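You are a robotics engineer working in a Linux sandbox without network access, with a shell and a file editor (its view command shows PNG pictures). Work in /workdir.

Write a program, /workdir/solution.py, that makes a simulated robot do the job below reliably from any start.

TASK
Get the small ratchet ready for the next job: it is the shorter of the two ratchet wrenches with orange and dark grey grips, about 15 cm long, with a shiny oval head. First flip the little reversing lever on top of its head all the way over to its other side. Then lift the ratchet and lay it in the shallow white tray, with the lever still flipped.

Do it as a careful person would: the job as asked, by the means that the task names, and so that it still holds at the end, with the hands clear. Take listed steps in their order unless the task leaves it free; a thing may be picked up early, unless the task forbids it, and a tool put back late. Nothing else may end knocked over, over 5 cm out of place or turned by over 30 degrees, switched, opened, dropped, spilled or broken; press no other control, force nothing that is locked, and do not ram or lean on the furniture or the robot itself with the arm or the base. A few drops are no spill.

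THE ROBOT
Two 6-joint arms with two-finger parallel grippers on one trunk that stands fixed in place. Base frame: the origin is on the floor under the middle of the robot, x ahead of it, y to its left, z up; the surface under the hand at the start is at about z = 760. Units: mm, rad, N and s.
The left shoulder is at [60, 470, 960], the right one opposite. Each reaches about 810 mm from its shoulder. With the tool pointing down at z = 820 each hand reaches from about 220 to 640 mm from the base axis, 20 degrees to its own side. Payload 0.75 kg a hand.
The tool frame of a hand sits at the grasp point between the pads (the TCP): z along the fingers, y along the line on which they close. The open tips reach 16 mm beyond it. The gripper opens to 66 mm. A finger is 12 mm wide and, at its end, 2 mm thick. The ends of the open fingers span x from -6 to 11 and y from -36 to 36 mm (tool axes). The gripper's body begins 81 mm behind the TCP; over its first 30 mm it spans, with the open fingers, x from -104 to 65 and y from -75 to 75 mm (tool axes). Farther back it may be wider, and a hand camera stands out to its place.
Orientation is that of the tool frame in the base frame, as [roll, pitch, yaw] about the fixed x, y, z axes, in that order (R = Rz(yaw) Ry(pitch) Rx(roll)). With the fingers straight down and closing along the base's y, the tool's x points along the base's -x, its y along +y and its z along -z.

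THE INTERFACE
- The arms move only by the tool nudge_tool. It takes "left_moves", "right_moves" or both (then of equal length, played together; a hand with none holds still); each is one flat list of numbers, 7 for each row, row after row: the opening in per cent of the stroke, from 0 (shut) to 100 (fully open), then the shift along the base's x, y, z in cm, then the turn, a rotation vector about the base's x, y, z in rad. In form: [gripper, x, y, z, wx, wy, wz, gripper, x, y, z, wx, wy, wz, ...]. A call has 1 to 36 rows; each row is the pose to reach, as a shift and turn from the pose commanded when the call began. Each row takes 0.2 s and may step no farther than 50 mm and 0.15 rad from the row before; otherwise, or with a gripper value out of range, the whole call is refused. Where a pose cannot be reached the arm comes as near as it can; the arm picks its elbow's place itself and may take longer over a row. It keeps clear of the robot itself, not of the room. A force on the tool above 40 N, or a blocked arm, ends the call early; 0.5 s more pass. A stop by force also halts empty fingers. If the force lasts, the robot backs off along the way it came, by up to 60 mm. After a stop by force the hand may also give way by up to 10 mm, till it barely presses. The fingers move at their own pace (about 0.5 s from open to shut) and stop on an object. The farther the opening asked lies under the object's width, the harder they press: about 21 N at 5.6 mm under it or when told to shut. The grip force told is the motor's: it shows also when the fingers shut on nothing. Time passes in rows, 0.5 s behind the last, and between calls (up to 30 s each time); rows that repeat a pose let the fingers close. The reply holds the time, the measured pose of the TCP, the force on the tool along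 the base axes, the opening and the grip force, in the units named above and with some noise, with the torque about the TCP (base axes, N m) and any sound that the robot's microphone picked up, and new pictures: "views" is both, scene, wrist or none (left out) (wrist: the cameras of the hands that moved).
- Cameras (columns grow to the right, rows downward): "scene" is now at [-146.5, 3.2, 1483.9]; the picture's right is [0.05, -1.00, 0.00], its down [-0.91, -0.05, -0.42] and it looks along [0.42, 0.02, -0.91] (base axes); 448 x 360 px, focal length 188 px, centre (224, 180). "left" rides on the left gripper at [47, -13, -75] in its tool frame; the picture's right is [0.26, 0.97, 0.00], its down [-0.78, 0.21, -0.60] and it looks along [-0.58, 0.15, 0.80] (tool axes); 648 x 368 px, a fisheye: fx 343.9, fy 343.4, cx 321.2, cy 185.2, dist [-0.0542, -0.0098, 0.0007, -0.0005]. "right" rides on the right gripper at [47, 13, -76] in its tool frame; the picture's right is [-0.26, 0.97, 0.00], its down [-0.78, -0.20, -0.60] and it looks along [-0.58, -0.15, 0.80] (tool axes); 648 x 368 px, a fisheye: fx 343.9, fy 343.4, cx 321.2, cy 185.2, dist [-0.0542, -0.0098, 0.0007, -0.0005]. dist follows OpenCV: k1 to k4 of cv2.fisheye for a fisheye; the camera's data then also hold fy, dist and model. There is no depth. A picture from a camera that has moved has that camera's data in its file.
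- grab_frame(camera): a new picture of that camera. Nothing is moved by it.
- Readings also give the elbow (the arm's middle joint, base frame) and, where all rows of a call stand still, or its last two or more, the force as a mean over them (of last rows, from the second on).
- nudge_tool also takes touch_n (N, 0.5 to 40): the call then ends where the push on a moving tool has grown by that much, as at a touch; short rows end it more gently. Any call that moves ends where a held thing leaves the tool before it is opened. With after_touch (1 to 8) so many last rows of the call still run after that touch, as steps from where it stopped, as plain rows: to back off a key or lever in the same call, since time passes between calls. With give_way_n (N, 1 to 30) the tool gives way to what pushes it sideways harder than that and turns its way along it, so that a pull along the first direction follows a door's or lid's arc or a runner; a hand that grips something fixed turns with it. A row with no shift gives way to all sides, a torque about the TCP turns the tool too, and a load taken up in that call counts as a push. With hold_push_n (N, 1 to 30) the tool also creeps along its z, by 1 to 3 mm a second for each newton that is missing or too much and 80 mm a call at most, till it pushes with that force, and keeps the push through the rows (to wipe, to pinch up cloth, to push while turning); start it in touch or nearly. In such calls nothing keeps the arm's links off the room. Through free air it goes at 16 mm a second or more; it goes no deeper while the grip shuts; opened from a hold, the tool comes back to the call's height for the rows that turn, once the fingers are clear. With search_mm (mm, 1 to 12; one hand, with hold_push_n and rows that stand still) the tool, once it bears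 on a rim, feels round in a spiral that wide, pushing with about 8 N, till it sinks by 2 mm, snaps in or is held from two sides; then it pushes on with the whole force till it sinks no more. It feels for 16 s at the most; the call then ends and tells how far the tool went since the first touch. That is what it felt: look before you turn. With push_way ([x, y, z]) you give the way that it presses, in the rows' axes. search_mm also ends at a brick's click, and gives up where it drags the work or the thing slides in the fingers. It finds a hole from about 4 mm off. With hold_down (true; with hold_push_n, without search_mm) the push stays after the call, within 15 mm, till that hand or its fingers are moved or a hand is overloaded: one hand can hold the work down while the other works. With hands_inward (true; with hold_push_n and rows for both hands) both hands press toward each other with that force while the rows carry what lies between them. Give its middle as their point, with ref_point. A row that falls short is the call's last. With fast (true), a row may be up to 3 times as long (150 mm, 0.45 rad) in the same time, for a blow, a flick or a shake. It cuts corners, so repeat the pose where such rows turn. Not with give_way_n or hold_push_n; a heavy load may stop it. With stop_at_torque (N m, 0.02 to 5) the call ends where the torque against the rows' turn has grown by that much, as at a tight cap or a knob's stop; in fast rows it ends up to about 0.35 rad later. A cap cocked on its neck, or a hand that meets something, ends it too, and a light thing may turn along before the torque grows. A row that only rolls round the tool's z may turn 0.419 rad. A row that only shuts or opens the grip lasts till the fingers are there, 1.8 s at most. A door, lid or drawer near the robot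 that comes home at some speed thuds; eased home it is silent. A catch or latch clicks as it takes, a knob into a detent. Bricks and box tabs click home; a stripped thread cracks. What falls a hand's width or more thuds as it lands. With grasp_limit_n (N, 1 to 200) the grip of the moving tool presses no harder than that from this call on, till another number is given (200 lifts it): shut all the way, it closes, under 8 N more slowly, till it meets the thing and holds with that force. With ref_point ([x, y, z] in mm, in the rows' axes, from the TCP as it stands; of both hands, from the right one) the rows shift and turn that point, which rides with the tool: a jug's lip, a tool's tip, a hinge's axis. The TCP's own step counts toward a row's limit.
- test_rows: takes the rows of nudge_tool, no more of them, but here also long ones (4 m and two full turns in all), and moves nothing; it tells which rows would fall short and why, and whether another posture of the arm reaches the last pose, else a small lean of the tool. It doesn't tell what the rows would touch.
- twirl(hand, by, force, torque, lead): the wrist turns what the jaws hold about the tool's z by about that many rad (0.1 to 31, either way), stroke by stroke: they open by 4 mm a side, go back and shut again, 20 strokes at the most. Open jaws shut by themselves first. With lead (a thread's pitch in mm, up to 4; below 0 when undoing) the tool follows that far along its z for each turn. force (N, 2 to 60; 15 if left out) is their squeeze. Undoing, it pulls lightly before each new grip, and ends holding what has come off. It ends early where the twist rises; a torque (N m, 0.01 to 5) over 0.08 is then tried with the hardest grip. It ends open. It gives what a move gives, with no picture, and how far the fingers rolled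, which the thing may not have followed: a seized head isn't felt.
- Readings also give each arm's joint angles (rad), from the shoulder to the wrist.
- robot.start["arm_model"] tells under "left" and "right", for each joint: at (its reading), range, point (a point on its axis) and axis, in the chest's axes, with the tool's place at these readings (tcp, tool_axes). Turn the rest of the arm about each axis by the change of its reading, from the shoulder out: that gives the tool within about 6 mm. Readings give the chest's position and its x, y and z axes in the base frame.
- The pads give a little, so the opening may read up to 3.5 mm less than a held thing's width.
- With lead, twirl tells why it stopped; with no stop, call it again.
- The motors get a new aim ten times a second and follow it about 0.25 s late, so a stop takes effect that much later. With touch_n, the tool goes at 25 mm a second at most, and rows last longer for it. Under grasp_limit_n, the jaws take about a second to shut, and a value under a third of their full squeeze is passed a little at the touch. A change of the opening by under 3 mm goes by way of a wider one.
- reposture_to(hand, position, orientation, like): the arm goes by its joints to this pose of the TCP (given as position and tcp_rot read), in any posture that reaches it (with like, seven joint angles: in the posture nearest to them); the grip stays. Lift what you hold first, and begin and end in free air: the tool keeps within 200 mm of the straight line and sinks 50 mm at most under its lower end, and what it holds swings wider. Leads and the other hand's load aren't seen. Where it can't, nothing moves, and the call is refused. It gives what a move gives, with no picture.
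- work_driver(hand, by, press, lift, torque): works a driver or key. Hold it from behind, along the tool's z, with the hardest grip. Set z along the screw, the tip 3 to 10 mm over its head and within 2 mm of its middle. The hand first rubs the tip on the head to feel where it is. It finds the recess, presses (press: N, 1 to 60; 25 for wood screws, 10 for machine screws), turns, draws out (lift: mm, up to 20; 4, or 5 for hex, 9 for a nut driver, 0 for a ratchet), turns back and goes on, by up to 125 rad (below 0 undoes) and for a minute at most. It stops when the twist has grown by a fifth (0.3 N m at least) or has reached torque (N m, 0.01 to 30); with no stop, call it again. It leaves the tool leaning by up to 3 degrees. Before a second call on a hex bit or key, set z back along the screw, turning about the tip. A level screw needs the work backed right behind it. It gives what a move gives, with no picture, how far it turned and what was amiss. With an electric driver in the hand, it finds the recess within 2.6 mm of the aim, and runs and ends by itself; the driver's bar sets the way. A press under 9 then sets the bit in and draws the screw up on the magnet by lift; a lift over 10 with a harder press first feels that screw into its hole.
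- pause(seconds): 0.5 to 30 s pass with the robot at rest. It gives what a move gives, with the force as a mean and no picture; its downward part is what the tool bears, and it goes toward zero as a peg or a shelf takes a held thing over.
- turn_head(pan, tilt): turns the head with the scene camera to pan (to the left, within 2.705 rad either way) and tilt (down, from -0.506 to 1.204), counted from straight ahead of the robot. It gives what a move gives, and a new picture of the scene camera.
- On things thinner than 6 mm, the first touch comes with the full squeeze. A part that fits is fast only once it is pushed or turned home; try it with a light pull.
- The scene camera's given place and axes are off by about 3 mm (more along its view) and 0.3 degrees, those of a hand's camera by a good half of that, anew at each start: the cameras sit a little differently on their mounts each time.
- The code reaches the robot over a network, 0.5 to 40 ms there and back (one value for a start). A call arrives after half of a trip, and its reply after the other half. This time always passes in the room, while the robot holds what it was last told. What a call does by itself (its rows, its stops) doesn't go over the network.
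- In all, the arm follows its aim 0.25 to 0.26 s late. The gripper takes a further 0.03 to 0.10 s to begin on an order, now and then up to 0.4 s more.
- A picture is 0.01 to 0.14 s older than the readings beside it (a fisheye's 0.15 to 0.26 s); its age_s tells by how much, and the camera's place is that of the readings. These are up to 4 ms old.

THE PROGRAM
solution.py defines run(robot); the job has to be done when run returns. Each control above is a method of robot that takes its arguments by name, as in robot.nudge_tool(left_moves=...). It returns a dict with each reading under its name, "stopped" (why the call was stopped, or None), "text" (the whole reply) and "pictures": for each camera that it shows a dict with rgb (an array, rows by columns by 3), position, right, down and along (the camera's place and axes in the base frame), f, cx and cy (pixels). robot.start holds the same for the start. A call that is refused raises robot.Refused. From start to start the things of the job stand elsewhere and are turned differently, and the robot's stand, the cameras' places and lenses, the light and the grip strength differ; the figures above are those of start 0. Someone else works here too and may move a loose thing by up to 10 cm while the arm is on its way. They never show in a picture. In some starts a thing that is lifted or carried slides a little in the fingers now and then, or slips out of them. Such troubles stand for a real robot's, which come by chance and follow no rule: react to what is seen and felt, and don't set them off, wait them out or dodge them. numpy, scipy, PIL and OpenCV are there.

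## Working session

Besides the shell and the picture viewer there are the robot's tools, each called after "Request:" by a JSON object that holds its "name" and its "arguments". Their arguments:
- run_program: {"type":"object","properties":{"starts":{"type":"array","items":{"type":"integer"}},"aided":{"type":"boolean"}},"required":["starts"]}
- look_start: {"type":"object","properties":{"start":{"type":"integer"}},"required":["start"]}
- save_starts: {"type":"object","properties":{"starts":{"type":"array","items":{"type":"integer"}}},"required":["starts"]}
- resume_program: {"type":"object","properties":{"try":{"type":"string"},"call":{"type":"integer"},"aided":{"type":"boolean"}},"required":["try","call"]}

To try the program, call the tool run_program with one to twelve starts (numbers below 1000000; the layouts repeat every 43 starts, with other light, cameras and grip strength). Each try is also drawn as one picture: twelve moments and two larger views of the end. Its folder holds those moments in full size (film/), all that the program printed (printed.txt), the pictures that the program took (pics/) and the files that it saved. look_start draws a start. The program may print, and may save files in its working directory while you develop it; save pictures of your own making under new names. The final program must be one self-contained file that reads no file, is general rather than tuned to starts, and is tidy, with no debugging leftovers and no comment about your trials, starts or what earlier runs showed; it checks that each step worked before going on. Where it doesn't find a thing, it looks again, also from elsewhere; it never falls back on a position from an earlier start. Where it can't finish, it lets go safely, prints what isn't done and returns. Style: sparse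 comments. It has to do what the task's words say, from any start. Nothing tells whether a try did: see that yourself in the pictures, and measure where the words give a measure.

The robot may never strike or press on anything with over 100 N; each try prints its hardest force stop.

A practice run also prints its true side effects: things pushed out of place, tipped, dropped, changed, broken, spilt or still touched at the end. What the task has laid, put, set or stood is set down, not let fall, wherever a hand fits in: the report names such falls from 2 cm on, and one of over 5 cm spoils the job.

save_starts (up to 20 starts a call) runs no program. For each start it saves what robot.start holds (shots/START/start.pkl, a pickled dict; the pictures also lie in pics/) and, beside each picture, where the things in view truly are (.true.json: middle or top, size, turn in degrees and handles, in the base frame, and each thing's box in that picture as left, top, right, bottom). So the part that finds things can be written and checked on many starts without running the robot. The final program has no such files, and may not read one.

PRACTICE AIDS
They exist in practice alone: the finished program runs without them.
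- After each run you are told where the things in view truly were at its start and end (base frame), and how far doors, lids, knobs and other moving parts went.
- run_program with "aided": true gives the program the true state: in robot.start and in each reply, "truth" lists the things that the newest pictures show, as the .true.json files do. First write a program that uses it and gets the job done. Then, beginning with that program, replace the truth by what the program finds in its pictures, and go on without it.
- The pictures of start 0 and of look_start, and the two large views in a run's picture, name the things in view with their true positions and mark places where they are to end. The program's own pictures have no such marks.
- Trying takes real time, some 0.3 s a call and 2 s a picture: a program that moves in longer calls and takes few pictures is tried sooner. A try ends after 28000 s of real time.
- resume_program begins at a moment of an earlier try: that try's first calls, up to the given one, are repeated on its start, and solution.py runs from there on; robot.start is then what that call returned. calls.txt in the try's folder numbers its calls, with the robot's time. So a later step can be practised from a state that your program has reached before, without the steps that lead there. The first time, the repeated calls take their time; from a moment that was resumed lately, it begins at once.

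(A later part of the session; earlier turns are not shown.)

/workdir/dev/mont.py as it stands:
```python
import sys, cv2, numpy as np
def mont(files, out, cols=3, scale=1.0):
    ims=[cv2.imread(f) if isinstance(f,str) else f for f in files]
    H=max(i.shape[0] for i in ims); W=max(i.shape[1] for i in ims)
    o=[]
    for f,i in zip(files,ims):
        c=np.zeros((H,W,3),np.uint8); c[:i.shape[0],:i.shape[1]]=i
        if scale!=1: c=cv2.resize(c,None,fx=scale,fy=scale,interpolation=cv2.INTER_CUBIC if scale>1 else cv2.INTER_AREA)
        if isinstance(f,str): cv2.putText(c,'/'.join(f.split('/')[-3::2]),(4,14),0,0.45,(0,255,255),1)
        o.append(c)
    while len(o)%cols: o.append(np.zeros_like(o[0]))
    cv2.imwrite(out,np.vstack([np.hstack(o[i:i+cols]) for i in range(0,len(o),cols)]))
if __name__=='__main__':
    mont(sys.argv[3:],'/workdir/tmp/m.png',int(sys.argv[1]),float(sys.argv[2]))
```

View /workdir/tmp/m.png

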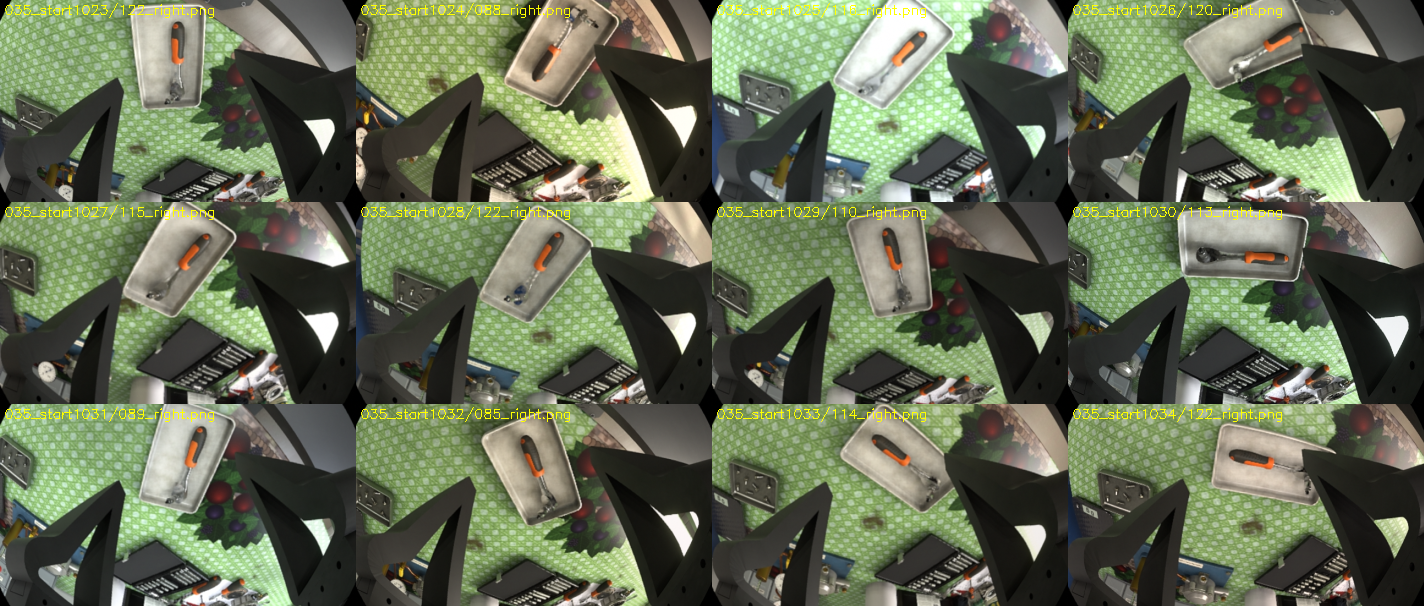

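Request:
{"name": "run_program", "arguments": {"starts": [1035,1036,1037,1038,1039,1040,1041,1042,2046,3070,4111,5203]}}

```text
start 1035: the program ran to its end; ended at 116 s after 83 calls; force stops 0; side effects: none; picture: runs/036_start1035/film.png
truly, at the start (base frame, mm): small ratchet middle [286.0, 164.0, 771.0], turned -155.0 degrees; spares tray top [444.0, -61.0, 763.0], turned 176.0 degrees; spares tray middle [444.0, -61.0, 771.0], turned 176.0 degrees; star bit socket middle [345.0, 179.0, 791.0], turned -155.0 degrees; small ratchet drive middle [342.0, 185.0, 779.0], turned to 0.0 degrees (shut 0.0, open 360.0); long spline bit middle [568.0, 228.0, 774.0], turned -102.0 degrees; spinner handle middle [585.0, 406.0, 772.0], turned 100.0 degrees; long spline bit middle [583.0, 225.0, 774.0], turned -102.0 degrees; long hex bit middle [598.0, 223.0, 774.0], turned -102.0 degrees; bit case catch middle [606.0, 45.0, 785.0], turned to -0.0 degrees (shut 0.0, open 25.0); long hex bit middle [614.0, 219.0, 774.0], turned -102.0 degrees; big ratchet middle [663.0, 306.0, 778.0], turned 177.0 degrees; worn sealing ring middle [592.0, 472.0, 769.0], turned -90.0 degrees; long star bit middle [651.0, 211.0, 774.0], turned -102.0 degrees; reducer cover middle [596.0, 471.0, 766.0], turned -90.0 degrees; bit case middle [657.0, 216.0, 770.0], turned -102.0 degrees
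truly, at the end (base frame, mm): small ratchet middle [443.0, -61.0, 775.0], turned -7.0 degrees; spares tray top [442.0, -59.0, 763.0], turned 176.0 degrees; loose bolt middle [530.0, -313.0, 768.0], turned -21.0 degrees; loose bolt middle [533.0, -379.0, 768.0], turned -33.0 degrees; loose bolt middle [537.0, -287.0, 768.0], turned 68.0 degrees; loose bolt middle [556.0, -351.0, 768.0], turned 111.0 degrees; spinner handle middle [585.0, 406.0, 772.0], turned 100.0 degrees; loose bolt middle [562.0, -323.0, 768.0], turned 13.0 degrees; bolt tray middle [560.0, -330.0, 770.0], turned -88.0 degrees; loose bolt middle [584.0, -341.0, 768.0], turned -37.0 degrees; loose bolt middle [584.0, -381.0, 768.0], turned 115.0 degrees; loose bolt middle [586.0, -288.0, 768.0], turned -86.0 degrees; long spline bit middle [568.0, 228.0, 774.0], turned -102.0 degrees; star bit socket middle [386.0, -40.0, 794.0], turned -7.0 degrees; small ratchet drive middle [385.0, -48.0, 783.0], turned to -0.0 degrees (shut 0.0, open 360.0); long spline bit middle [583.0, 225.0, 774.0], turned -102.0 degrees
truly, parts that move: small ratchet drive turns from 0 (shut) to 360 (open) degrees: 0 at the start, 0 to 0 on the way, -0 at the end; bit case catch turns from 0 (shut) to 25 (open) degrees: -0 at the start, -0 to -0 on the way, -0 at the end; bit case lid turns from 0 (shut) to 180 (open) degrees: 180 at the start, 180 to 180 on the way, 180 at the end; small ratchet reverse lever turns from -25 (shut) to 25 (open) degrees: -25 at the start, -25 to 25 on the way, 25 at the end; small ratchet release button slides from 0 (shut) to 3 (open) mm: -0 at the start, -0 to -0 on the way, -0 at the end; pressure screw turns from 0 (shut) to 720 (open) degrees: 0 at the start, 0 to 0 on the way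, 0 at the end; test pump slides from 0 (shut) to 55 (open) mm: -0 at the start, -0 to -0 on the way, -0 at the end

start 1036: the program ran to its end; ended at 287 s after 133 calls; force stops 0; side effects: none; picture: runs/036_start1036/film.png
truly, at the start (base frame, mm): small ratchet reverse lever middle [449.0, 78.0, 764.0], turned to -25.0 degrees (shut -25.0, open 25.0); small ratchet middle [490.0, 62.0, 771.0], turned -27.0 degrees; spares tray top [428.0, -201.0, 763.0], turned 155.0 degrees; spares tray middle [428.0, -201.0, 771.0], turned 155.0 degrees; star bit socket middle [442.0, 99.0, 791.0], turned -27.0 degrees; small ratchet drive middle [439.0, 93.0, 779.0], turned to 0.0 degrees (shut 0.0, open 360.0); loose bolt middle [587.0, -437.0, 768.0], turned 68.0 degrees; bit case catch middle [656.0, -105.0, 785.0], turned to -0.0 degrees (shut 0.0, open 25.0); bolt tray middle [610.0, -480.0, 770.0], turned -88.0 degrees; bit case lid middle [682.0, -48.0, 772.0], turned to 180.0 degrees (shut 0.0, open 180.0); test pump middle [795.0, -420.0, 941.0], slid to -0.0 (shut 0.0, open 55.0)
truly, at the end (base frame, mm): small ratchet reverse lever middle [449.0, 78.0, 764.0], turned to -25.0 degrees (shut -25.0, open 25.0); small ratchet middle [490.0, 62.0, 771.0], turned -27.0 degrees; spares tray top [428.0, -201.0, 763.0], turned 155.0 degrees; spares tray middle [428.0, -201.0, 771.0], turned 155.0 degrees; star bit socket middle [442.0, 99.0, 791.0], turned -27.0 degrees; small ratchet drive middle [439.0, 93.0, 779.0], turned to 0.0 degrees (shut 0.0, open 360.0); loose bolt middle [587.0, -437.0, 768.0], turned 68.0 degrees; loose bolt middle [580.0, -463.0, 768.0], turned -21.0 degrees; spinner handle middle [635.0, 256.0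, 772.0], turned 100.0 degrees; loose bolt middle [612.0, -473.0, 768.0], turned 13.0 degrees; bolt tray middle [610.0, -480.0, 770.0], turned -88.0 degrees; loose bolt middle [606.0, -502.0, 768.0], turned 111.0 degrees; loose bolt middle [583.0, -529.0, 768.0], turned -33.0 degrees; loose bolt middle [636.0, -438.0, 768.0], turned -86.0 degrees; worn sealing ring middle [642.0, 322.0, 769.0], turned -90.0 degrees; reducer cover middle [646.0, 321.0, 766.0], turned -90.0 degrees
truly, parts that move: small ratchet reverse lever turns from -25 (shut) to 25 (open) degrees: -25 at the start, -25 to -25 on the way, -25 at the end; small ratchet drive turns from 0 (shut) to 360 (open) degrees: 0 at the start, 0 to 0 on the way, 0 at the end; bit case catch turns from 0 (shut) to 25 (open) degrees: -0 at the start, -0 to -0 on the way, -0 at the end; bit case lid turns from 0 (shut) to 180 (open) degrees: 180 at the start, 180 to 180 on the way, 180 at the end; test pump slides from 0 (shut) to 55 (open) mm: -0 at the start, -0 to -0 on the way, -0 at the end
Trouble: the ratchet is not where it was seen
Trouble: the ratchet is not where it was seen
Trouble: the ratchet is not where it was seen
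Trouble: the ratchet is not where it was seen
Trouble: the ratchet is not where it was seen
Trouble: the ratchet is not where it was seen
Trouble: the ratchet is not where it was seen
Trouble: the ratchet is not where it was seen
Trouble: the ratchet is not where it was seen
Trouble: the ratchet is not where it was seen
Trouble: the ratchet is not where it was seen
Trouble: the ratchet is not where it was seen
Not done: flipping the lever, laying the ratchet in the tray

start 1037: the program ran to its end; ended at 173 s after 127 calls; force stops 0; side effects: none; picture: runs/036_start1037/film.png
truly, at the start (base frame, mm): small ratchet middle [440.0, 123.0, 771.0], turned 58.0 degrees; spares tray top [400.0, -150.0, 763.0], turned 49.0 degrees; spares tray middle [400.0, -150.0, 771.0], turned 49.0 degrees; star bit socket middle [399.0, 78.0, 791.0], turned 58.0 degrees; small ratchet drive middle [405.0, 75.0, 779.0], turned to 0.0 degrees (shut 0.0, open 360.0); loose bolt middle [587.0, -337.0, 768.0], turned 68.0 degrees; long spline bit middle [618.0, 178.0, 774.0], turned -102.0 degrees; loose bolt middle [636.0, -338.0, 768.0], turned -86.0 degrees; long spline bit middle [633.0, 175.0, 774.0], turned -102.0 degrees; bolt tray middle [610.0, -380.0, 770.0], turned -88.0 degrees; long hex bit middle [648.0, 173.0, 774.0], turned -102.0 degrees; loose bolt middle [583.0, -429.0, 768.0], turned -33.0 degrees; long hex bit middle [664.0, 169.0, 774.0], turned -102.0 degrees; bit case lid middle [682.0, 52.0, 772.0], turned to 180.0 degrees (shut 0.0, open 180.0); spinner handle middle [635.0, 356.0, 772.0], turned 100.0 degrees; long star bit middle [701.0, 161.0, 774.0], turned -102.0 degrees
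truly, at the end (base frame, mm): small ratchet reverse lever middle [424.0, -118.0, 769.0], turned to 24.7 degrees (shut -25.0, open 25.0); small ratchet middle [399.0, -154.0, 775.0], turned -131.0 degrees; spares tray top [404.0, -155.0, 763.0], turned 49.0 degrees; spares tray middle [404.0, -155.0, 771.0], turned 49.0 degrees; star bit socket middle [448.0, -119.0, 794.0], turned -131.0 degrees; small ratchet release button middle [435.0, -107.0, 770.0], slid to -0.0 (shut 0.0, open 3.0); loose bolt middle [580.0, -363.0, 768.0], turned -21.0 degrees; loose bolt middle [587.0, -337.0, 768.0], turned 68.0 degrees; loose bolt middle [583.0, -429.0, 768.0], turned -33.0 degrees; spinner handle middle [635.0, 356.0, 772.0], turned 100.0 degrees; bolt tray middle [610.0, -380.0, 770.0], turned -88.0 degrees; loose bolt middle [636.0, -338.0, 768.0], turned -86.0 degrees; reducer cover middle [646.0, 421.0, 766.0], turned -90.0 degrees; long spline bit middle [618.0, 178.0, 774.0], turned -102.0 degrees; long spline bit middle [633.0, 175.0, 774.0], turned -102.0 degrees; long hex bit middle [648.0, 173.0, 774.0], turned -102.0 degrees
truly, parts that move: small ratchet drive turns from 0 (shut) to 360 (open) degrees: 0 at the start, 0 to 0 on the way, -0 at the end; bit case lid turns from 0 (shut) to 180 (open) degrees: 180 at the start, 180 to 180 on the way, 180 at the end; bit case catch turns from 0 (shut) to 25 (open) degrees: -0 at the start, -0 to -0 on the way, -0 at the end; small ratchet reverse lever turns from -25 (shut) to 25 (open) degrees: -25 at the start, -25 to 25 on the way, 24.7 at the end; small ratchet release button slides from 0 (shut) to 3 (open) mm: -0 at the start, -0 to -0 on the way, -0 at the end; vent valve turns from 0 (shut) to 90 (open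) degrees: 0 at the start, 0 to 0 on the way, 0 at the end; test pump slides from 0 (shut) to 55 (open) mm: -0 at the start, -0 to -0 on the way, -0 at the end

start 1038: the program ran to its end; ended at 136 s after 100 calls; force stops 0; side effects: none; picture: runs/036_start1038/film.png
truly, at the start (base frame, mm): small ratchet middle [277.0, 83.0, 771.0], turned -170.0 degrees; spares tray top [438.0, -192.0, 763.0], turned 46.0 degrees; star bit socket middle [337.0, 83.0, 791.0], turned -170.0 degrees; spares tray middle [438.0, -192.0, 771.0], turned 46.0 degrees; long spline bit middle [568.0, 78.0, 774.0], turned -102.0 degrees; long spline bit middle [583.0, 75.0, 774.0], turned -102.0 degrees; spinner handle middle [585.0, 256.0, 772.0], turned 100.0 degrees; long hex bit middle [598.0, 73.0, 774.0], turned -102.0 degrees; long hex bit middle [614.0, 69.0, 774.0], turned -102.0 degrees; bit case catch middle [606.0, -105.0, 785.0], turned to -0.0 degrees (shut 0.0, open 25.0); big ratchet middle [663.0, 156.0, 778.0], turned 177.0 degrees; long star bit middle [651.0, 61.0, 774.0], turned -102.0 degrees; bit case lid middle [632.0, -48.0, 772.0], turned to 180.0 degrees (shut 0.0, open 180.0); worn sealing ring middle [592.0, 322.0, 769.0], turned -90.0 degrees; reducer cover middle [596.0, 321.0, 766.0], turned -90.0 degrees; bit case middle [657.0, 66.0, 770.0], turned -102.0 degrees
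truly, at the end (base frame, mm): small ratchet reverse lever middle [475.0, -156.0, 769.0], turned to 25.0 degrees (shut -25.0, open 25.0); small ratchet middle [445.0, -188.0, 775.0], turned -139.0 degrees; spares tray top [440.0, -194.0, 763.0], turned 46.0 degrees; spares tray middle [440.0, -194.0, 771.0], turned 46.0 degrees; star bit socket middle [499.0, -159.0, 794.0], turned -139.0 degrees; loose bolt middle [537.0, -437.0, 768.0], turned 68.0 degrees; spinner handle middle [585.0, 256.0, 772.0], turned 100.0 degrees; small ratchet release button middle [487.0, -145.0, 770.0], slid to -0.0 (shut 0.0, open 3.0); loose bolt middle [530.0, -463.0, 768.0], turned -21.0 degrees; worn sealing ring middle [592.0, 322.0, 769.0], turned -90.0 degrees; reducer cover middle [596.0, 321.0, 766.0], turned -90.0 degrees; loose bolt middle [562.0, -473.0, 768.0], turned 13.0 degrees; reducer body middle [597.0, 412.0, 783.0], turned -90.0 degrees; loose bolt middle [586.0, -438.0, 768.0], turned -86.0 degrees; bolt tray middle [560.0, -480.0, 770.0], turned -88.0 degrees; loose bolt middle [556.0, -501.0, 768.0], turned 111.0 degrees
truly, parts that move: bit case catch turns from 0 (shut) to 25 (open) degrees: -0 at the start, -0 to -0 on the way, -0 at the end; bit case lid turns from 0 (shut) to 180 (open) degrees: 180 at the start, 180 to 180 on the way, 180 at the end; small ratchet drive turns from 0 (shut) to 360 (open) degrees: 0 at the start, 0 to 0 on the way, -0 at the end; test pump slides from 0 (shut) to 55 (open) mm: -0 at the start, -0 to -0 on the way, -0 at the end; small ratchet reverse lever turns from -25 (shut) to 25 (open) degrees: -25 at the start, -25 to 25 on the way, 25 at the end; small ratchet release button slides from 0 (shut) to 3 (open) mm: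 -0 at the start, -0 to -0 on the way, -0 at the end; vent valve turns from 0 (shut) to 90 (open) degrees: 0 at the start, 0 to 0 on the way, 0 at the end

start 1039: the program ran to its end; ended at 136 s after 99 calls; force stops 0; side effects: none; picture: runs/036_start1039/film.png
truly, at the start (base frame, mm): small ratchet middle [315.0, 61.0, 771.0], turned 93.0 degrees; spares tray top [318.0, -170.0, 763.0], turned -41.0 degrees; spares tray middle [318.0, -170.0, 771.0], turned -41.0 degrees; star bit socket middle [308.0, 1.0, 791.0], turned 93.0 degrees; small ratchet drive middle [314.0, 1.0, 779.0], turned to 0.0 degrees (shut 0.0, open 360.0); bit case catch middle [606.0, -55.0, 785.0], turned to -0.0 degrees (shut 0.0, open 25.0); bit case lid middle [632.0, 2.0, 772.0], turned to 180.0 degrees (shut 0.0, open 180.0); bolt tray middle [560.0, -430.0, 770.0], turned -88.0 degrees; long spline bit middle [568.0, 128.0, 774.0], turned -102.0 degrees; long spline bit middle [583.0, 125.0, 774.0], turned -102.0 degrees; pressure screw middle [741.0, -210.0, 792.0], turned to 0.0 degrees (shut 0.0, open 720.0); long hex bit middle [598.0, 123.0, 774.0], turned -102.0 degrees; long hex bit middle [614.0, 119.0, 774.0], turned -102.0 degrees; loose bolt middle [584.0, -481.0, 768.0], turned 115.0 degrees; test pump middle [745.0, -370.0, 941.0], slid to -0.0 (shut 0.0, open 55.0); vent valve middle [744.0, -310.0, 810.0], turned to 0.0 degrees (shut 0.0, open 90.0)
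truly, at the end (base frame, mm): small ratchet reverse lever middle [339.0, -188.0, 770.0], turned to 25.0 degrees (shut -25.0, open 25.0); small ratchet middle [304.0, -162.0, 775.0], turned 135.0 degrees; spares tray top [316.0, -171.0, 763.0], turned -41.0 degrees; star bit socket middle [334.0, -214.0, 793.0], turned 135.0 degrees; small ratchet release button middle [349.0, -200.0, 772.0], slid to -0.0 (shut 0.0, open 3.0); spares tray middle [316.0, -171.0, 771.0], turned -41.0 degrees; loose bolt middle [537.0, -387.0, 768.0], turned 68.0 degrees; loose bolt middle [530.0, -413.0, 768.0], turned -21.0 degrees; spinner handle middle [585.0, 306.0, 772.0], turned 100.0 degrees; loose bolt middle [562.0, -423.0, 768.0], turned 13.0 degrees; loose bolt middle [556.0, -451.0, 768.0], turned 111.0 degrees; loose bolt middle [533.0, -479.0, 768.0], turned -33.0 degrees; bolt tray middle [560.0, -430.0, 770.0], turned -88.0 degrees; loose bolt middle [586.0, -388.0, 768.0], turned -86.0 degrees; reducer cover middle [596.0, 371.0, 766.0], turned -90.0 degrees; reducer body middle [597.0, 462.0, 783.0], turned -90.0 degrees
truly, parts that move: small ratchet drive turns from 0 (shut) to 360 (open) degrees: 0 at the start, 0 to 0 on the way, 0 at the end; bit case catch turns from 0 (shut) to 25 (open) degrees: -0 at the start, -0 to -0 on the way, -0 at the end; bit case lid turns from 0 (shut) to 180 (open) degrees: 180 at the start, 180 to 180 on the way, 180 at the end; pressure screw turns from 0 (shut) to 720 (open) degrees: 0 at the start, 0 to 0 on the way, 0 at the end; test pump slides from 0 (shut) to 55 (open) mm: -0 at the start, -0 to -0 on the way, -0 at the end; vent valve turns from 0 (shut) to 90 (open) degrees: 0 at the start, 0 to 0 on the way, 0 at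 the end; small ratchet reverse lever turns from -25 (shut) to 25 (open) degrees: -25 at the start, -25 to 25 on the way, 25 at the end; small ratchet release button slides from 0 (shut) to 3 (open) mm: -0 at the start, -0 to -0 on the way, -0 at the end

start 1040: the program ran to its end; ended at 135 s after 93 calls; force stops 0; side effects: none; picture: runs/036_start1040/film.png
truly, at the start (base frame, mm): small ratchet middle [266.0, -28.0, 771.0], turned -101.0 degrees; spares tray top [386.0, -213.0, 763.0], turned -72.0 degrees; star bit socket middle [288.0, 28.0, 791.0], turned -101.0 degrees; small ratchet drive middle [281.0, 29.0, 779.0], turned to 0.0 degrees (shut 0.0, open 360.0); spares tray middle [386.0, -213.0, 771.0], turned -72.0 degrees; loose bolt middle [530.0, -363.0, 768.0], turned -21.0 degrees; loose bolt middle [537.0, -337.0, 768.0], turned 68.0 degrees; loose bolt middle [533.0, -429.0, 768.0], turned -33.0 degrees; loose bolt middle [556.0, -401.0, 768.0], turned 111.0 degrees; loose bolt middle [562.0, -373.0, 768.0], turned 13.0 degrees; bolt tray middle [560.0, -380.0, 770.0], turned -88.0 degrees; loose bolt middle [586.0, -338.0, 768.0], turned -86.0 degrees; long spline bit middle [568.0, 178.0, 774.0], turned -102.0 degrees; loose bolt middle [584.0, -391.0, 768.0], turned -37.0 degrees; long spline bit middle [583.0, 175.0, 774.0], turned -102.0 degrees; bit case catch middle [606.0, -5.0, 785.0], turned to -0.0 degrees (shut 0.0, open 25.0)
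truly, at the end (base frame, mm): small ratchet reverse lever middle [363.0, -171.0, 770.0], turned to 25.0 degrees (shut -25.0, open 25.0); small ratchet middle [383.0, -211.0, 775.0], turned -71.0 degrees; spares tray top [390.0, -211.0, 763.0], turned -72.0 degrees; spares tray middle [390.0, -211.0, 771.0], turned -72.0 degrees; star bit socket middle [379.0, -150.0, 793.0], turned -71.0 degrees; small ratchet drive middle [370.0, -153.0, 783.0], turned to -0.0 degrees (shut 0.0, open 360.0); small ratchet release button middle [359.0, -156.0, 772.0], slid to -0.0 (shut 0.0, open 3.0); loose bolt middle [530.0, -363.0, 768.0], turned -21.0 degrees; loose bolt middle [537.0, -337.0, 768.0], turned 68.0 degrees; loose bolt middle [533.0, -429.0, 768.0], turned -33.0 degrees; loose bolt middle [556.0, -401.0, 768.0], turned 111.0 degrees; loose bolt middle [562.0, -373.0, 768.0], turned 13.0 degrees; bolt tray middle [560.0, -380.0, 770.0], turned -88.0 degrees; spinner handle middle [585.0, 356.0, 772.0], turned 100.0 degrees; loose bolt middle [586.0, -338.0, 768.0], turned -86.0 degrees; loose bolt middle [584.0, -391.0, 768.0], turned -37.0 degrees
truly, parts that move: small ratchet drive turns from 0 (shut) to 360 (open) degrees: 0 at the start, 0 to 0 on the way, -0 at the end; bit case catch turns from 0 (shut) to 25 (open) degrees: -0 at the start, -0 to -0 on the way, -0 at the end; bit case lid turns from 0 (shut) to 180 (open) degrees: 180 at the start, 180 to 180 on the way, 180 at the end; small ratchet reverse lever turns from -25 (shut) to 25 (open) degrees: -25 at the start, -25 to 25 on the way, 25 at the end; small ratchet release button slides from 0 (shut) to 3 (open) mm: -0 at the start, -0 to -0 on the way, -0 at the end; test pump slides from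 0 (shut) to 55 (open) mm: -0 at the start, -0 to -0 on the way, -0 at the end
Trouble: the lever is not in sight

start 1041: the program ran to its end; ended at 132 s after 98 calls; force stops 0; side effects: none; picture: runs/036_start1041/film.png
truly, at the start (base frame, mm): small ratchet middle [307.0, 120.0, 771.0], turned -177.0 degrees; spares tray top [450.0, -175.0, 763.0], turned -73.0 degrees; star bit socket middle [367.0, 112.0, 791.0], turned -177.0 degrees; spares tray middle [450.0, -175.0, 771.0], turned -73.0 degrees; long spline bit middle [618.0, 178.0, 774.0], turned -102.0 degrees; long spline bit middle [633.0, 175.0, 774.0], turned -102.0 degrees; spinner handle middle [635.0, 356.0, 772.0], turned 100.0 degrees; long hex bit middle [648.0, 173.0, 774.0], turned -102.0 degrees; long hex bit middle [664.0, 169.0, 774.0], turned -102.0 degrees; bit case catch middle [656.0, -5.0, 785.0], turned to -0.0 degrees (shut 0.0, open 25.0); big ratchet middle [713.0, 256.0, 778.0], turned 177.0 degrees; long star bit middle [701.0, 161.0, 774.0], turned -102.0 degrees; bit case middle [707.0, 166.0, 770.0], turned -102.0 degrees; bit case lid middle [682.0, 52.0, 772.0], turned to 180.0 degrees (shut 0.0, open 180.0); long star bit middle [718.0, 158.0, 774.0], turned -102.0 degrees; worn sealing ring middle [642.0, 422.0, 769.0], turned -90.0 degrees
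truly, at the end (base frame, mm): small ratchet reverse lever middle [426.0, -134.0, 769.0], turned to 25.0 degrees (shut -25.0, open 25.0); small ratchet middle [444.0, -174.0, 775.0], turned -72.0 degrees; spares tray top [452.0, -174.0, 763.0], turned -73.0 degrees; spares tray middle [452.0, -174.0, 771.0], turned -73.0 degrees; star bit socket middle [439.0, -114.0, 794.0], turned -72.0 degrees; small ratchet drive middle [431.0, -116.0, 783.0], turned to -0.0 degrees (shut 0.0, open 360.0); small ratchet release button middle [421.0, -119.0, 770.0], slid to -0.0 (shut 0.0, open 3.0); loose bolt middle [580.0, -363.0, 768.0], turned -21.0 degrees; loose bolt middle [587.0, -337.0, 768.0], turned 68.0 degrees; loose bolt middle [583.0, -429.0, 768.0], turned -33.0 degrees; spinner handle middle [635.0, 356.0, 772.0], turned 100.0 degrees; bolt tray middle [610.0, -380.0, 770.0], turned -88.0 degrees; reducer cover middle [646.0, 421.0, 766.0], turned -90.0 degrees; long spline bit middle [618.0, 178.0, 774.0], turned -102.0 degrees; long spline bit middle [633.0, 175.0, 774.0], turned -102.0 degrees; reducer body middle [647.0, 512.0, 783.0], turned -90.0 degrees
truly, parts that move: bit case catch turns from 0 (shut) to 25 (open) degrees: -0 at the start, -0 to -0 on the way, -0 at the end; bit case lid turns from 0 (shut) to 180 (open) degrees: 180 at the start, 180 to 180 on the way, 180 at the end; small ratchet drive turns from 0 (shut) to 360 (open) degrees: 0 at the start, 0 to 0 on the way, -0 at the end; small ratchet reverse lever turns from -25 (shut) to 25 (open) degrees: -25 at the start, -25 to 25 on the way, 25 at the end; small ratchet release button slides from 0 (shut) to 3 (open) mm: -0 at the start, -0 to -0 on the way, -0 at the end; test pump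 slides from 0 (shut) to 55 (open) mm: -0 at the start, -0 to -0 on the way, -0 at the end

start 1042: the program ran to its end; ended at 149 s after 106 calls; force stops 0; side effects: none; picture: runs/036_start1042/film.png
truly, at the start (base frame, mm): small ratchet middle [474.0, 171.0, 771.0], turned 166.0 degrees; spares tray top [402.0, -179.0, 763.0], turned -102.0 degrees; spares tray middle [402.0, -179.0, 771.0], turned -102.0 degrees; star bit socket middle [529.0, 147.0, 791.0], turned 166.0 degrees; long spline bit middle [618.0, 179.0, 774.0], turned -102.0 degrees; long spline bit middle [633.0, 175.0, 774.0], turned -102.0 degrees; long hex bit middle [648.0, 173.0, 774.0], turned -102.0 degrees; spinner handle middle [635.0, 356.0, 772.0], turned 100.0 degrees; long hex bit middle [664.0, 169.0, 774.0], turned -102.0 degrees; long star bit middle [701.0, 161.0, 774.0], turned -102.0 degrees; big ratchet middle [713.0, 256.0, 778.0], turned 177.0 degrees; bit case catch middle [656.0, -5.0, 785.0], turned to -0.0 degrees (shut 0.0, open 25.0); bit case lid middle [682.0, 52.0, 772.0], turned to 180.0 degrees (shut 0.0, open 180.0); bit case middle [706.0, 166.0, 770.0], turned -102.0 degrees; long star bit middle [718.0, 158.0, 774.0], turned -102.0 degrees; short hex bit middle [731.0, 131.0, 774.0], turned -102.0 degrees
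truly, at the end (base frame, mm): small ratchet reverse lever middle [411.0, -139.0, 769.0], turned to 25.0 degrees (shut -25.0, open 25.0); small ratchet middle [406.0, -182.0, 775.0], turned -102.0 degrees; spares tray top [408.0, -179.0, 763.0], turned -102.0 degrees; spares tray middle [408.0, -179.0, 771.0], turned -102.0 degrees; star bit socket middle [432.0, -127.0, 794.0], turned -102.0 degrees; small ratchet release button middle [414.0, -123.0, 770.0], slid to -0.0 (shut 0.0, open 3.0); loose bolt middle [581.0, -362.0, 768.0], turned -21.0 degrees; loose bolt middle [587.0, -337.0, 768.0], turned 68.0 degrees; loose bolt middle [583.0, -429.0, 768.0], turned -33.0 degrees; spinner handle middle [635.0, 356.0, 772.0], turned 100.0 degrees; loose bolt middle [606.0, -401.0, 768.0], turned 111.0 degrees; bolt tray middle [610.0, -380.0, 770.0], turned -88.0 degrees; reducer cover middle [646.0, 421.0, 766.0], turned -90.0 degrees; long spline bit middle [618.0, 179.0, 774.0], turned -102.0 degrees; long spline bit middle [633.0, 175.0, 774.0], turned -102.0 degrees; long hex bit middle [648.0, 173.0, 774.0], turned -102.0 degrees
truly, parts that move: bit case catch turns from 0 (shut) to 25 (open) degrees: -0 at the start, -0 to -0 on the way, -0 at the end; bit case lid turns from 0 (shut) to 180 (open) degrees: 180 at the start, 180 to 180 on the way, 180 at the end; small ratchet drive turns from 0 (shut) to 360 (open) degrees: 0 at the start, 0 to 0 on the way, 0 at the end; small ratchet reverse lever turns from -25 (shut) to 25 (open) degrees: -25 at the start, -25 to 25 on the way, 25 at the end; small ratchet release button slides from 0 (shut) to 3 (open) mm: -0 at the start, -0 to -0 on the way, -0 at the end; test pump slides from 0 (shut) to 55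 (open) mm: -0 at the start, -0 to -0 on the way, -0 at the end; pressure screw turns from 0 (shut) to 720 (open) degrees: 0 at the start, 0 to 0 on the way, 0 at the end

start 2046: the program ran to its end; ended at 348 s after 165 calls; force stops 0; side effects: none; picture: runs/036_start2046/film.png
truly, at the start (base frame, mm): small ratchet middle [424.0, 179.0, 771.0], turned -19.0 degrees; spares tray top [304.0, -175.0, 763.0], turned 107.0 degrees; star bit socket middle [371.0, 208.0, 791.0], turned -19.0 degrees; small ratchet drive middle [369.0, 202.0, 779.0], turned to 0.0 degrees (shut 0.0, open 360.0); spares tray middle [304.0, -175.0, 771.0], turned 107.0 degrees; spinner handle middle [585.0, 306.0, 772.0], turned 100.0 degrees; long spline bit middle [568.0, 128.0, 774.0], turned -102.0 degrees; bit case catch middle [606.0, -55.0, 785.0], turned to -0.0 degrees (shut 0.0, open 25.0); long spline bit middle [583.0, 125.0, 774.0], turned -102.0 degrees; worn sealing ring middle [592.0, 372.0, 769.0], turned -90.0 degrees; long hex bit middle [598.0, 123.0, 774.0], turned -102.0 degrees; reducer cover middle [596.0, 371.0, 766.0], turned -90.0 degrees; long hex bit middle [614.0, 119.0, 774.0], turned -102.0 degrees; bit case lid middle [632.0, 2.0, 772.0], turned to 180.0 degrees (shut 0.0, open 180.0); big ratchet middle [663.0, 206.0, 778.0], turned 177.0 degrees; small socket middle [667.0, 319.0, 766.0], turned 100.0 degrees
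truly, at the end (base frame, mm): small ratchet reverse lever middle [303.0, 33.0, 764.0], turned to -24.7 degrees (shut -25.0, open 25.0); small ratchet middle [344.0, 17.0, 771.0], turned -28.0 degrees; spares tray top [304.0, -175.0, 763.0], turned 107.0 degrees; spares tray middle [304.0, -175.0, 771.0], turned 107.0 degrees; spinner handle middle [585.0, 306.0, 772.0], turned 100.0 degrees; loose bolt middle [537.0, -387.0, 768.0], turned 68.0 degrees; loose bolt middle [530.0, -413.0, 768.0], turned -21.0 degrees; worn sealing ring middle [592.0, 372.0, 769.0], turned -90.0 degrees; reducer cover middle [596.0, 371.0, 766.0], turned -90.0 degrees; loose bolt middle [533.0, -479.0, 768.0], turned -33.0 degrees; bolt tray middle [560.0, -430.0, 770.0], turned -88.0 degrees; star bit socket middle [296.0, 53.0, 791.0], turned -28.0 degrees; loose bolt middle [586.0, -388.0, 768.0], turned -86.0 degrees; small ratchet drive middle [293.0, 48.0, 779.0], turned to -0.0 degrees (shut 0.0, open 360.0); reducer body middle [597.0, 462.0, 783.0], turned -90.0 degrees; long spline bit middle [568.0, 128.0, 774.0], turned -102.0 degrees
truly, parts that move: small ratchet drive turns from 0 (shut) to 360 (open) degrees: 0 at the start, 0 to 0 on the way, -0 at the end; bit case catch turns from 0 (shut) to 25 (open) degrees: -0 at the start, -0 to -0 on the way, -0 at the end; bit case lid turns from 0 (shut) to 180 (open) degrees: 180 at the start, 180 to 180 on the way, 180 at the end; test pump slides from 0 (shut) to 55 (open) mm: -0 at the start, -0 to -0 on the way, -0 at the end; small ratchet reverse lever turns from -25 (shut) to 25 (open) degrees: -25 at the start, -25 to -24.7 on the way, -24.7 at the end; big ratchet reverse lever turns from -25 (shut) to 25 (open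) degrees: 25 at the start, 25 to 25 on the way, 25 at the end
Trouble: the ratchet is not where it was seen
Trouble: the ratchet is not where it was seen
Trouble: the ratchet is not where it was seen
Trouble: the ratchet is not where it was seen
Trouble: the ratchet is not where it was seen
Trouble: the ratchet is not where it was seen
Trouble: the ratchet is not where it was seen
Trouble: the ratchet is not where it was seen
Trouble: the ratchet is not where it was seen
Trouble: the ratchet is not where it was seen
Trouble: the ratchet is not where it was seen
Trouble: the ratchet is not where it was seen
Not done: flipping the lever, laying the ratchet in the tray

start 3070: the program ran to its end; ended at 138 s after 100 calls; force stops 0; side effects: none; picture: runs/036_start3070/film.png
truly, at the start (base frame, mm): small ratchet middle [384.0, 146.0, 771.0], turned 60.0 degrees; spares tray top [467.0, -101.0, 763.0], turned -2.0 degrees; spares tray middle [467.0, -101.0, 771.0], turned -2.0 degrees; star bit socket middle [345.0, 100.0, 791.0], turned 60.0 degrees; small ratchet drive middle [351.0, 97.0, 779.0], turned to 0.0 degrees (shut 0.0, open 360.0); loose bolt middle [587.0, -237.0, 768.0], turned 68.0 degrees; loose bolt middle [581.0, -262.0, 768.0], turned -21.0 degrees; loose bolt middle [612.0, -273.0, 768.0], turned 13.0 degrees; bolt tray middle [610.0, -280.0, 770.0], turned -88.0 degrees; loose bolt middle [636.0, -238.0, 768.0], turned -86.0 degrees; loose bolt middle [606.0, -301.0, 768.0], turned 111.0 degrees; loose bolt middle [583.0, -329.0, 768.0], turned -33.0 degrees; loose bolt middle [634.0, -291.0, 768.0], turned -37.0 degrees; long spline bit middle [618.0, 279.0, 774.0], turned -102.0 degrees; loose bolt middle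 [634.0, -331.0, 768.0], turned 115.0 degrees; long spline bit middle [633.0, 275.0, 774.0], turned -102.0 degrees
truly, at the end (base frame, mm): small ratchet reverse lever middle [510.0, -101.0, 770.0], turned to 25.0 degrees (shut -25.0, open 25.0); small ratchet middle [466.0, -104.0, 775.0], turned 177.0 degrees; spares tray top [466.0, -106.0, 763.0], turned -2.0 degrees; loose bolt middle [583.0, -329.0, 768.0], turned -33.0 degrees; loose bolt middle [581.0, -262.0, 768.0], turned -21.0 degrees; star bit socket middle [524.0, -123.0, 793.0], turned 177.0 degrees; spares tray middle [466.0, -106.0, 771.0], turned -2.0 degrees; loose bolt middle [606.0, -301.0, 768.0], turned 111.0 degrees; loose bolt middle [587.0, -237.0, 768.0], turned 68.0 degrees; bolt tray middle [610.0, -280.0, 770.0], turned -88.0 degrees; loose bolt middle [612.0, -273.0, 768.0], turned 13.0 degrees; long spline bit middle [618.0, 279.0, 774.0], turned -102.0 degrees; small ratchet release button middle [526.0, -102.0, 772.0], slid to -0.0 (shut 0.0, open 3.0); spinner handle middle [635.0, 456.0, 772.0], turned 100.0 degrees; loose bolt middle [634.0, -291.0, 768.0], turned -37.0 degrees; long spline bit middle [633.0, 275.0, 774.0], turned -102.0 degrees
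truly, parts that move: small ratchet drive turns from 0 (shut) to 360 (open) degrees: 0 at the start, 0 to 0 on the way, -0 at the end; bit case lid turns from 0 (shut) to 180 (open) degrees: 180 at the start, 180 to 180 on the way, 180 at the end; bit case catch turns from 0 (shut) to 25 (open) degrees: -0 at the start, -0 to -0 on the way, -0 at the end; small ratchet reverse lever turns from -25 (shut) to 25 (open) degrees: -25 at the start, -25 to 25 on the way, 25 at the end; small ratchet release button slides from 0 (shut) to 3 (open) mm: -0 at the start, -0 to -0 on the way, -0 at the end; test pump slides from 0 (shut) to 55 (open) mm: -0 at the start, -0 to -0 on the way, -0 at the end; vent valve turns from 0 (shut) to 90 (open) degrees: 0 at the start, 0 to 0 on the way, 0 at the end

start 4111: the program ran to its end; ended at 121 s after 83 calls; force stops 0; side effects: none; picture: runs/036_start4111/film.png
truly, at the start (base frame, mm): small ratchet middle [385.0, 64.0, 771.0], turned 26.0 degrees; spares tray top [352.0, -101.0, 763.0], turned 179.0 degrees; star bit socket middle [327.0, 47.0, 791.0], turned 26.0 degrees; small ratchet drive middle [330.0, 42.0, 779.0], turned to 0.0 degrees (shut 0.0, open 360.0); spares tray middle [352.0, -101.0, 771.0], turned 179.0 degrees; long spline bit middle [618.0, 78.0, 774.0], turned -102.0 degrees; long spline bit middle [633.0, 75.0, 774.0], turned -102.0 degrees; spinner handle middle [635.0, 256.0, 772.0], turned 100.0 degrees; long hex bit middle [648.0, 73.0, 774.0], turned -102.0 degrees; long hex bit middle [664.0, 69.0, 774.0], turned -102.0 degrees; bit case catch middle [656.0, -105.0, 785.0], turned to -0.0 degrees (shut 0.0, open 25.0); big ratchet middle [713.0, 156.0,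 778.0], turned 177.0 degrees; long star bit middle [701.0, 61.0, 774.0], turned -102.0 degrees; worn sealing ring middle [642.0, 322.0, 769.0], turned -90.0 degrees; reducer cover middle [646.0, 321.0, 766.0], turned -90.0 degrees; bit case middle [707.0, 66.0, 770.0], turned -102.0 degrees
truly, at the end (base frame, mm): small ratchet reverse lever middle [292.0, -101.0, 769.0], turned to 24.7 degrees (shut -25.0, open 25.0); small ratchet middle [336.0, -98.0, 775.0], turned -3.0 degrees; spares tray top [350.0, -92.0, 763.0], turned 177.0 degrees; star bit socket middle [278.0, -81.0, 794.0], turned -3.0 degrees; small ratchet drive middle [277.0, -90.0, 783.0], turned to -0.0 degrees (shut 0.0, open 360.0); spares tray middle [350.0, -92.0, 771.0], turned 177.0 degrees; loose bolt middle [587.0, -437.0, 768.0], turned 68.0 degrees; loose bolt middle [580.0, -463.0, 768.0], turned -21.0 degrees; spinner handle middle [635.0, 256.0, 772.0], turned 100.0 degrees; bolt tray middle [610.0, -480.0, 770.0], turned -88.0 degrees; loose bolt middle [636.0, -438.0, 768.0], turned -86.0 degrees; reducer cover middle [646.0, 321.0, 766.0], turned -90.0 degrees; reducer body middle [647.0, 412.0, 783.0], turned -90.0 degrees
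truly, parts that move: small ratchet drive turns from 0 (shut) to 360 (open) degrees: 0 at the start, 0 to 0 on the way, -0 at the end; bit case catch turns from 0 (shut) to 25 (open) degrees: -0 at the start, -0 to -0 on the way, -0 at the end; bit case lid turns from 0 (shut) to 180 (open) degrees: 180 at the start, 180 to 180 on the way, 180 at the end; small ratchet reverse lever turns from -25 (shut) to 25 (open) degrees: -25 at the start, -25 to 25 on the way, 24.7 at the end; small ratchet release button slides from 0 (shut) to 3 (open) mm: -0 at the start, -0 to -0 on the way, -0 at the end

start 5203: the program ran to its end; ended at 104 s after 77 calls; force stops 0; side effects: none; picture: runs/036_start5203/film.png
truly, at the start (base frame, mm): small ratchet middle [260.0, 73.0, 771.0], turned -114.0 degrees; spares tray top [323.0, -128.0, 763.0], turned -125.0 degrees; star bit socket middle [294.0, 122.0, 791.0], turned -114.0 degrees; small ratchet drive middle [288.0, 125.0, 779.0], turned to 0.0 degrees (shut 0.0, open 360.0); spares tray middle [323.0, -128.0, 771.0], turned -125.0 degrees; long spline bit middle [568.0, 128.0, 774.0], turned -102.0 degrees; long spline bit middle [583.0, 125.0, 774.0], turned -102.0 degrees; long hex bit middle [598.0, 123.0, 774.0], turned -102.0 degrees; spinner handle middle [585.0, 306.0, 772.0], turned 100.0 degrees; long hex bit middle [614.0, 119.0, 774.0], turned -102.0 degrees; bit case catch middle [606.0, -55.0, 785.0], turned to -0.0 degrees (shut 0.0, open 25.0); big ratchet middle [663.0, 206.0, 778.0], turned 177.0 degrees; long star bit middle [651.0, 111.0, 774.0], turned -102.0 degrees; bit case middle [657.0, 116.0, 770.0], turned -102.0 degrees; long star bit middle [668.0, 108.0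, 774.0], turned -102.0 degrees; bit case lid middle [632.0, 2.0, 772.0], turned to 180.0 degrees (shut 0.0, open 180.0)
truly, at the end (base frame, mm): small ratchet reverse lever middle [352.0, -68.0, 769.0], turned to 25.0 degrees (shut -25.0, open 25.0); small ratchet middle [329.0, -105.0, 775.0], turned -128.0 degrees; spares tray top [327.0, -129.0, 763.0], turned -125.0 degrees; spares tray middle [327.0, -129.0, 771.0], turned -125.0 degrees; loose bolt middle [537.0, -387.0, 768.0], turned 68.0 degrees; loose bolt middle [530.0, -413.0, 768.0], turned -21.0 degrees; spinner handle middle [585.0, 306.0, 772.0], turned 100.0 degrees; star bit socket middle [376.0, -67.0, 794.0], turned -128.0 degrees; loose bolt middle [562.0, -423.0, 768.0], turned 13.0 degrees; loose bolt middle [556.0, -451.0, 768.0], turned 111.0 degrees; loose bolt middle [533.0, -479.0, 768.0], turned -33.0 degrees; bolt tray middle [560.0, -430.0, 770.0], turned -88.0 degrees; small ratchet drive middle [369.0, -62.0, 783.0], turned to 0.0 degrees (shut 0.0, open 360.0); loose bolt middle [586.0, -388.0, 768.0], turned -86.0 degrees; worn sealing ring middle [592.0, 372.0, 769.0], turned -90.0 degrees; small ratchet release button middle [361.0, -55.0, 770.0], slid to -0.0 (shut 0.0, open 3.0)
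truly, parts that move: small ratchet drive turns from 0 (shut) to 360 (open) degrees: 0 at the start, 0 to 0 on the way, 0 at the end; bit case catch turns from 0 (shut) to 25 (open) degrees: -0 at the start, -0 to -0 on the way, -0 at the end; bit case lid turns from 0 (shut) to 180 (open) degrees: 180 at the start, 180 to 180 on the way, 180 at the end; small ratchet reverse lever turns from -25 (shut) to 25 (open) degrees: -25 at the start, -25 to 25 on the way, 25 at the end; small ratchet release button slides from 0 (shut) to 3 (open) mm: -0 at the start, -0 to -0 on the way, -0 at the end; test pump slides from 0 (shut) to 55 (open) mm: -0 at the start, -0 to -0 on the way, -0 at the end
```

```bash
cd /workdir/runs; ls 036_start1036/pics | grep png | head -24 | tr '\n' ' '; echo; ls 036_start2046/pics | grep png | head -28 | tr '\n' ' '; echo;  ls 036_start1040/pics | grep png | tr '\n' ' '; python3 /workdir/dev/mont.py 3 0.75 $(ls 036_start1036/pics/*_left.png 036_start1036/pics/*_right.png | sort -t/ -k3 | sed -n 7,12p) $(ls 036_start2046/pics/*_right.png | sed -n 4,9p)
```

```text
000_left.png 000_right.png 000_scene.png 005_left.png 007_left.png 009_right.png 011_right.png 012_scene.png 014_left.png 018_left.png 024_scene.png 026_left.png 030_left.png 037_scene.png 039_left.png 042_left.png 048_scene.png 050_left.png 054_left.png 061_scene.png 063_left.png 067_left.png 074_scene.png 076_left.png 
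000_left.png 000_right.png 000_scene.png 005_left.png 007_left.png 009_right.png 011_right.png 012_scene.png 014_left.png 018_left.png 025_scene.png 027_left.png 031_left.png 038_scene.png 040_left.png 043_left.png 049_scene.png 051_left.png 055_left.png 062_scene.png 064_left.png 068_left.png 071_left.png 083_left.png 097_right.png 100_right.png 103_right.png 110_scene.png 
000_left.png 000_right.png 000_scene.png 005_left.png 007_left.png 009_right.png 011_right.png 012_scene.png 014_right.png 017_right.png 020_right.png 027_right.png 034_right.png 039_left.png 042_left.png 050_scene.png 053_right.png 058_left.png 062_left.png 065_left.png 068_left.png 073_left.png 079_left.png 082_left.png 086_left.png 089_left.png 095_scene.png 097_right.png 109_scene.png 111_right.png 
```

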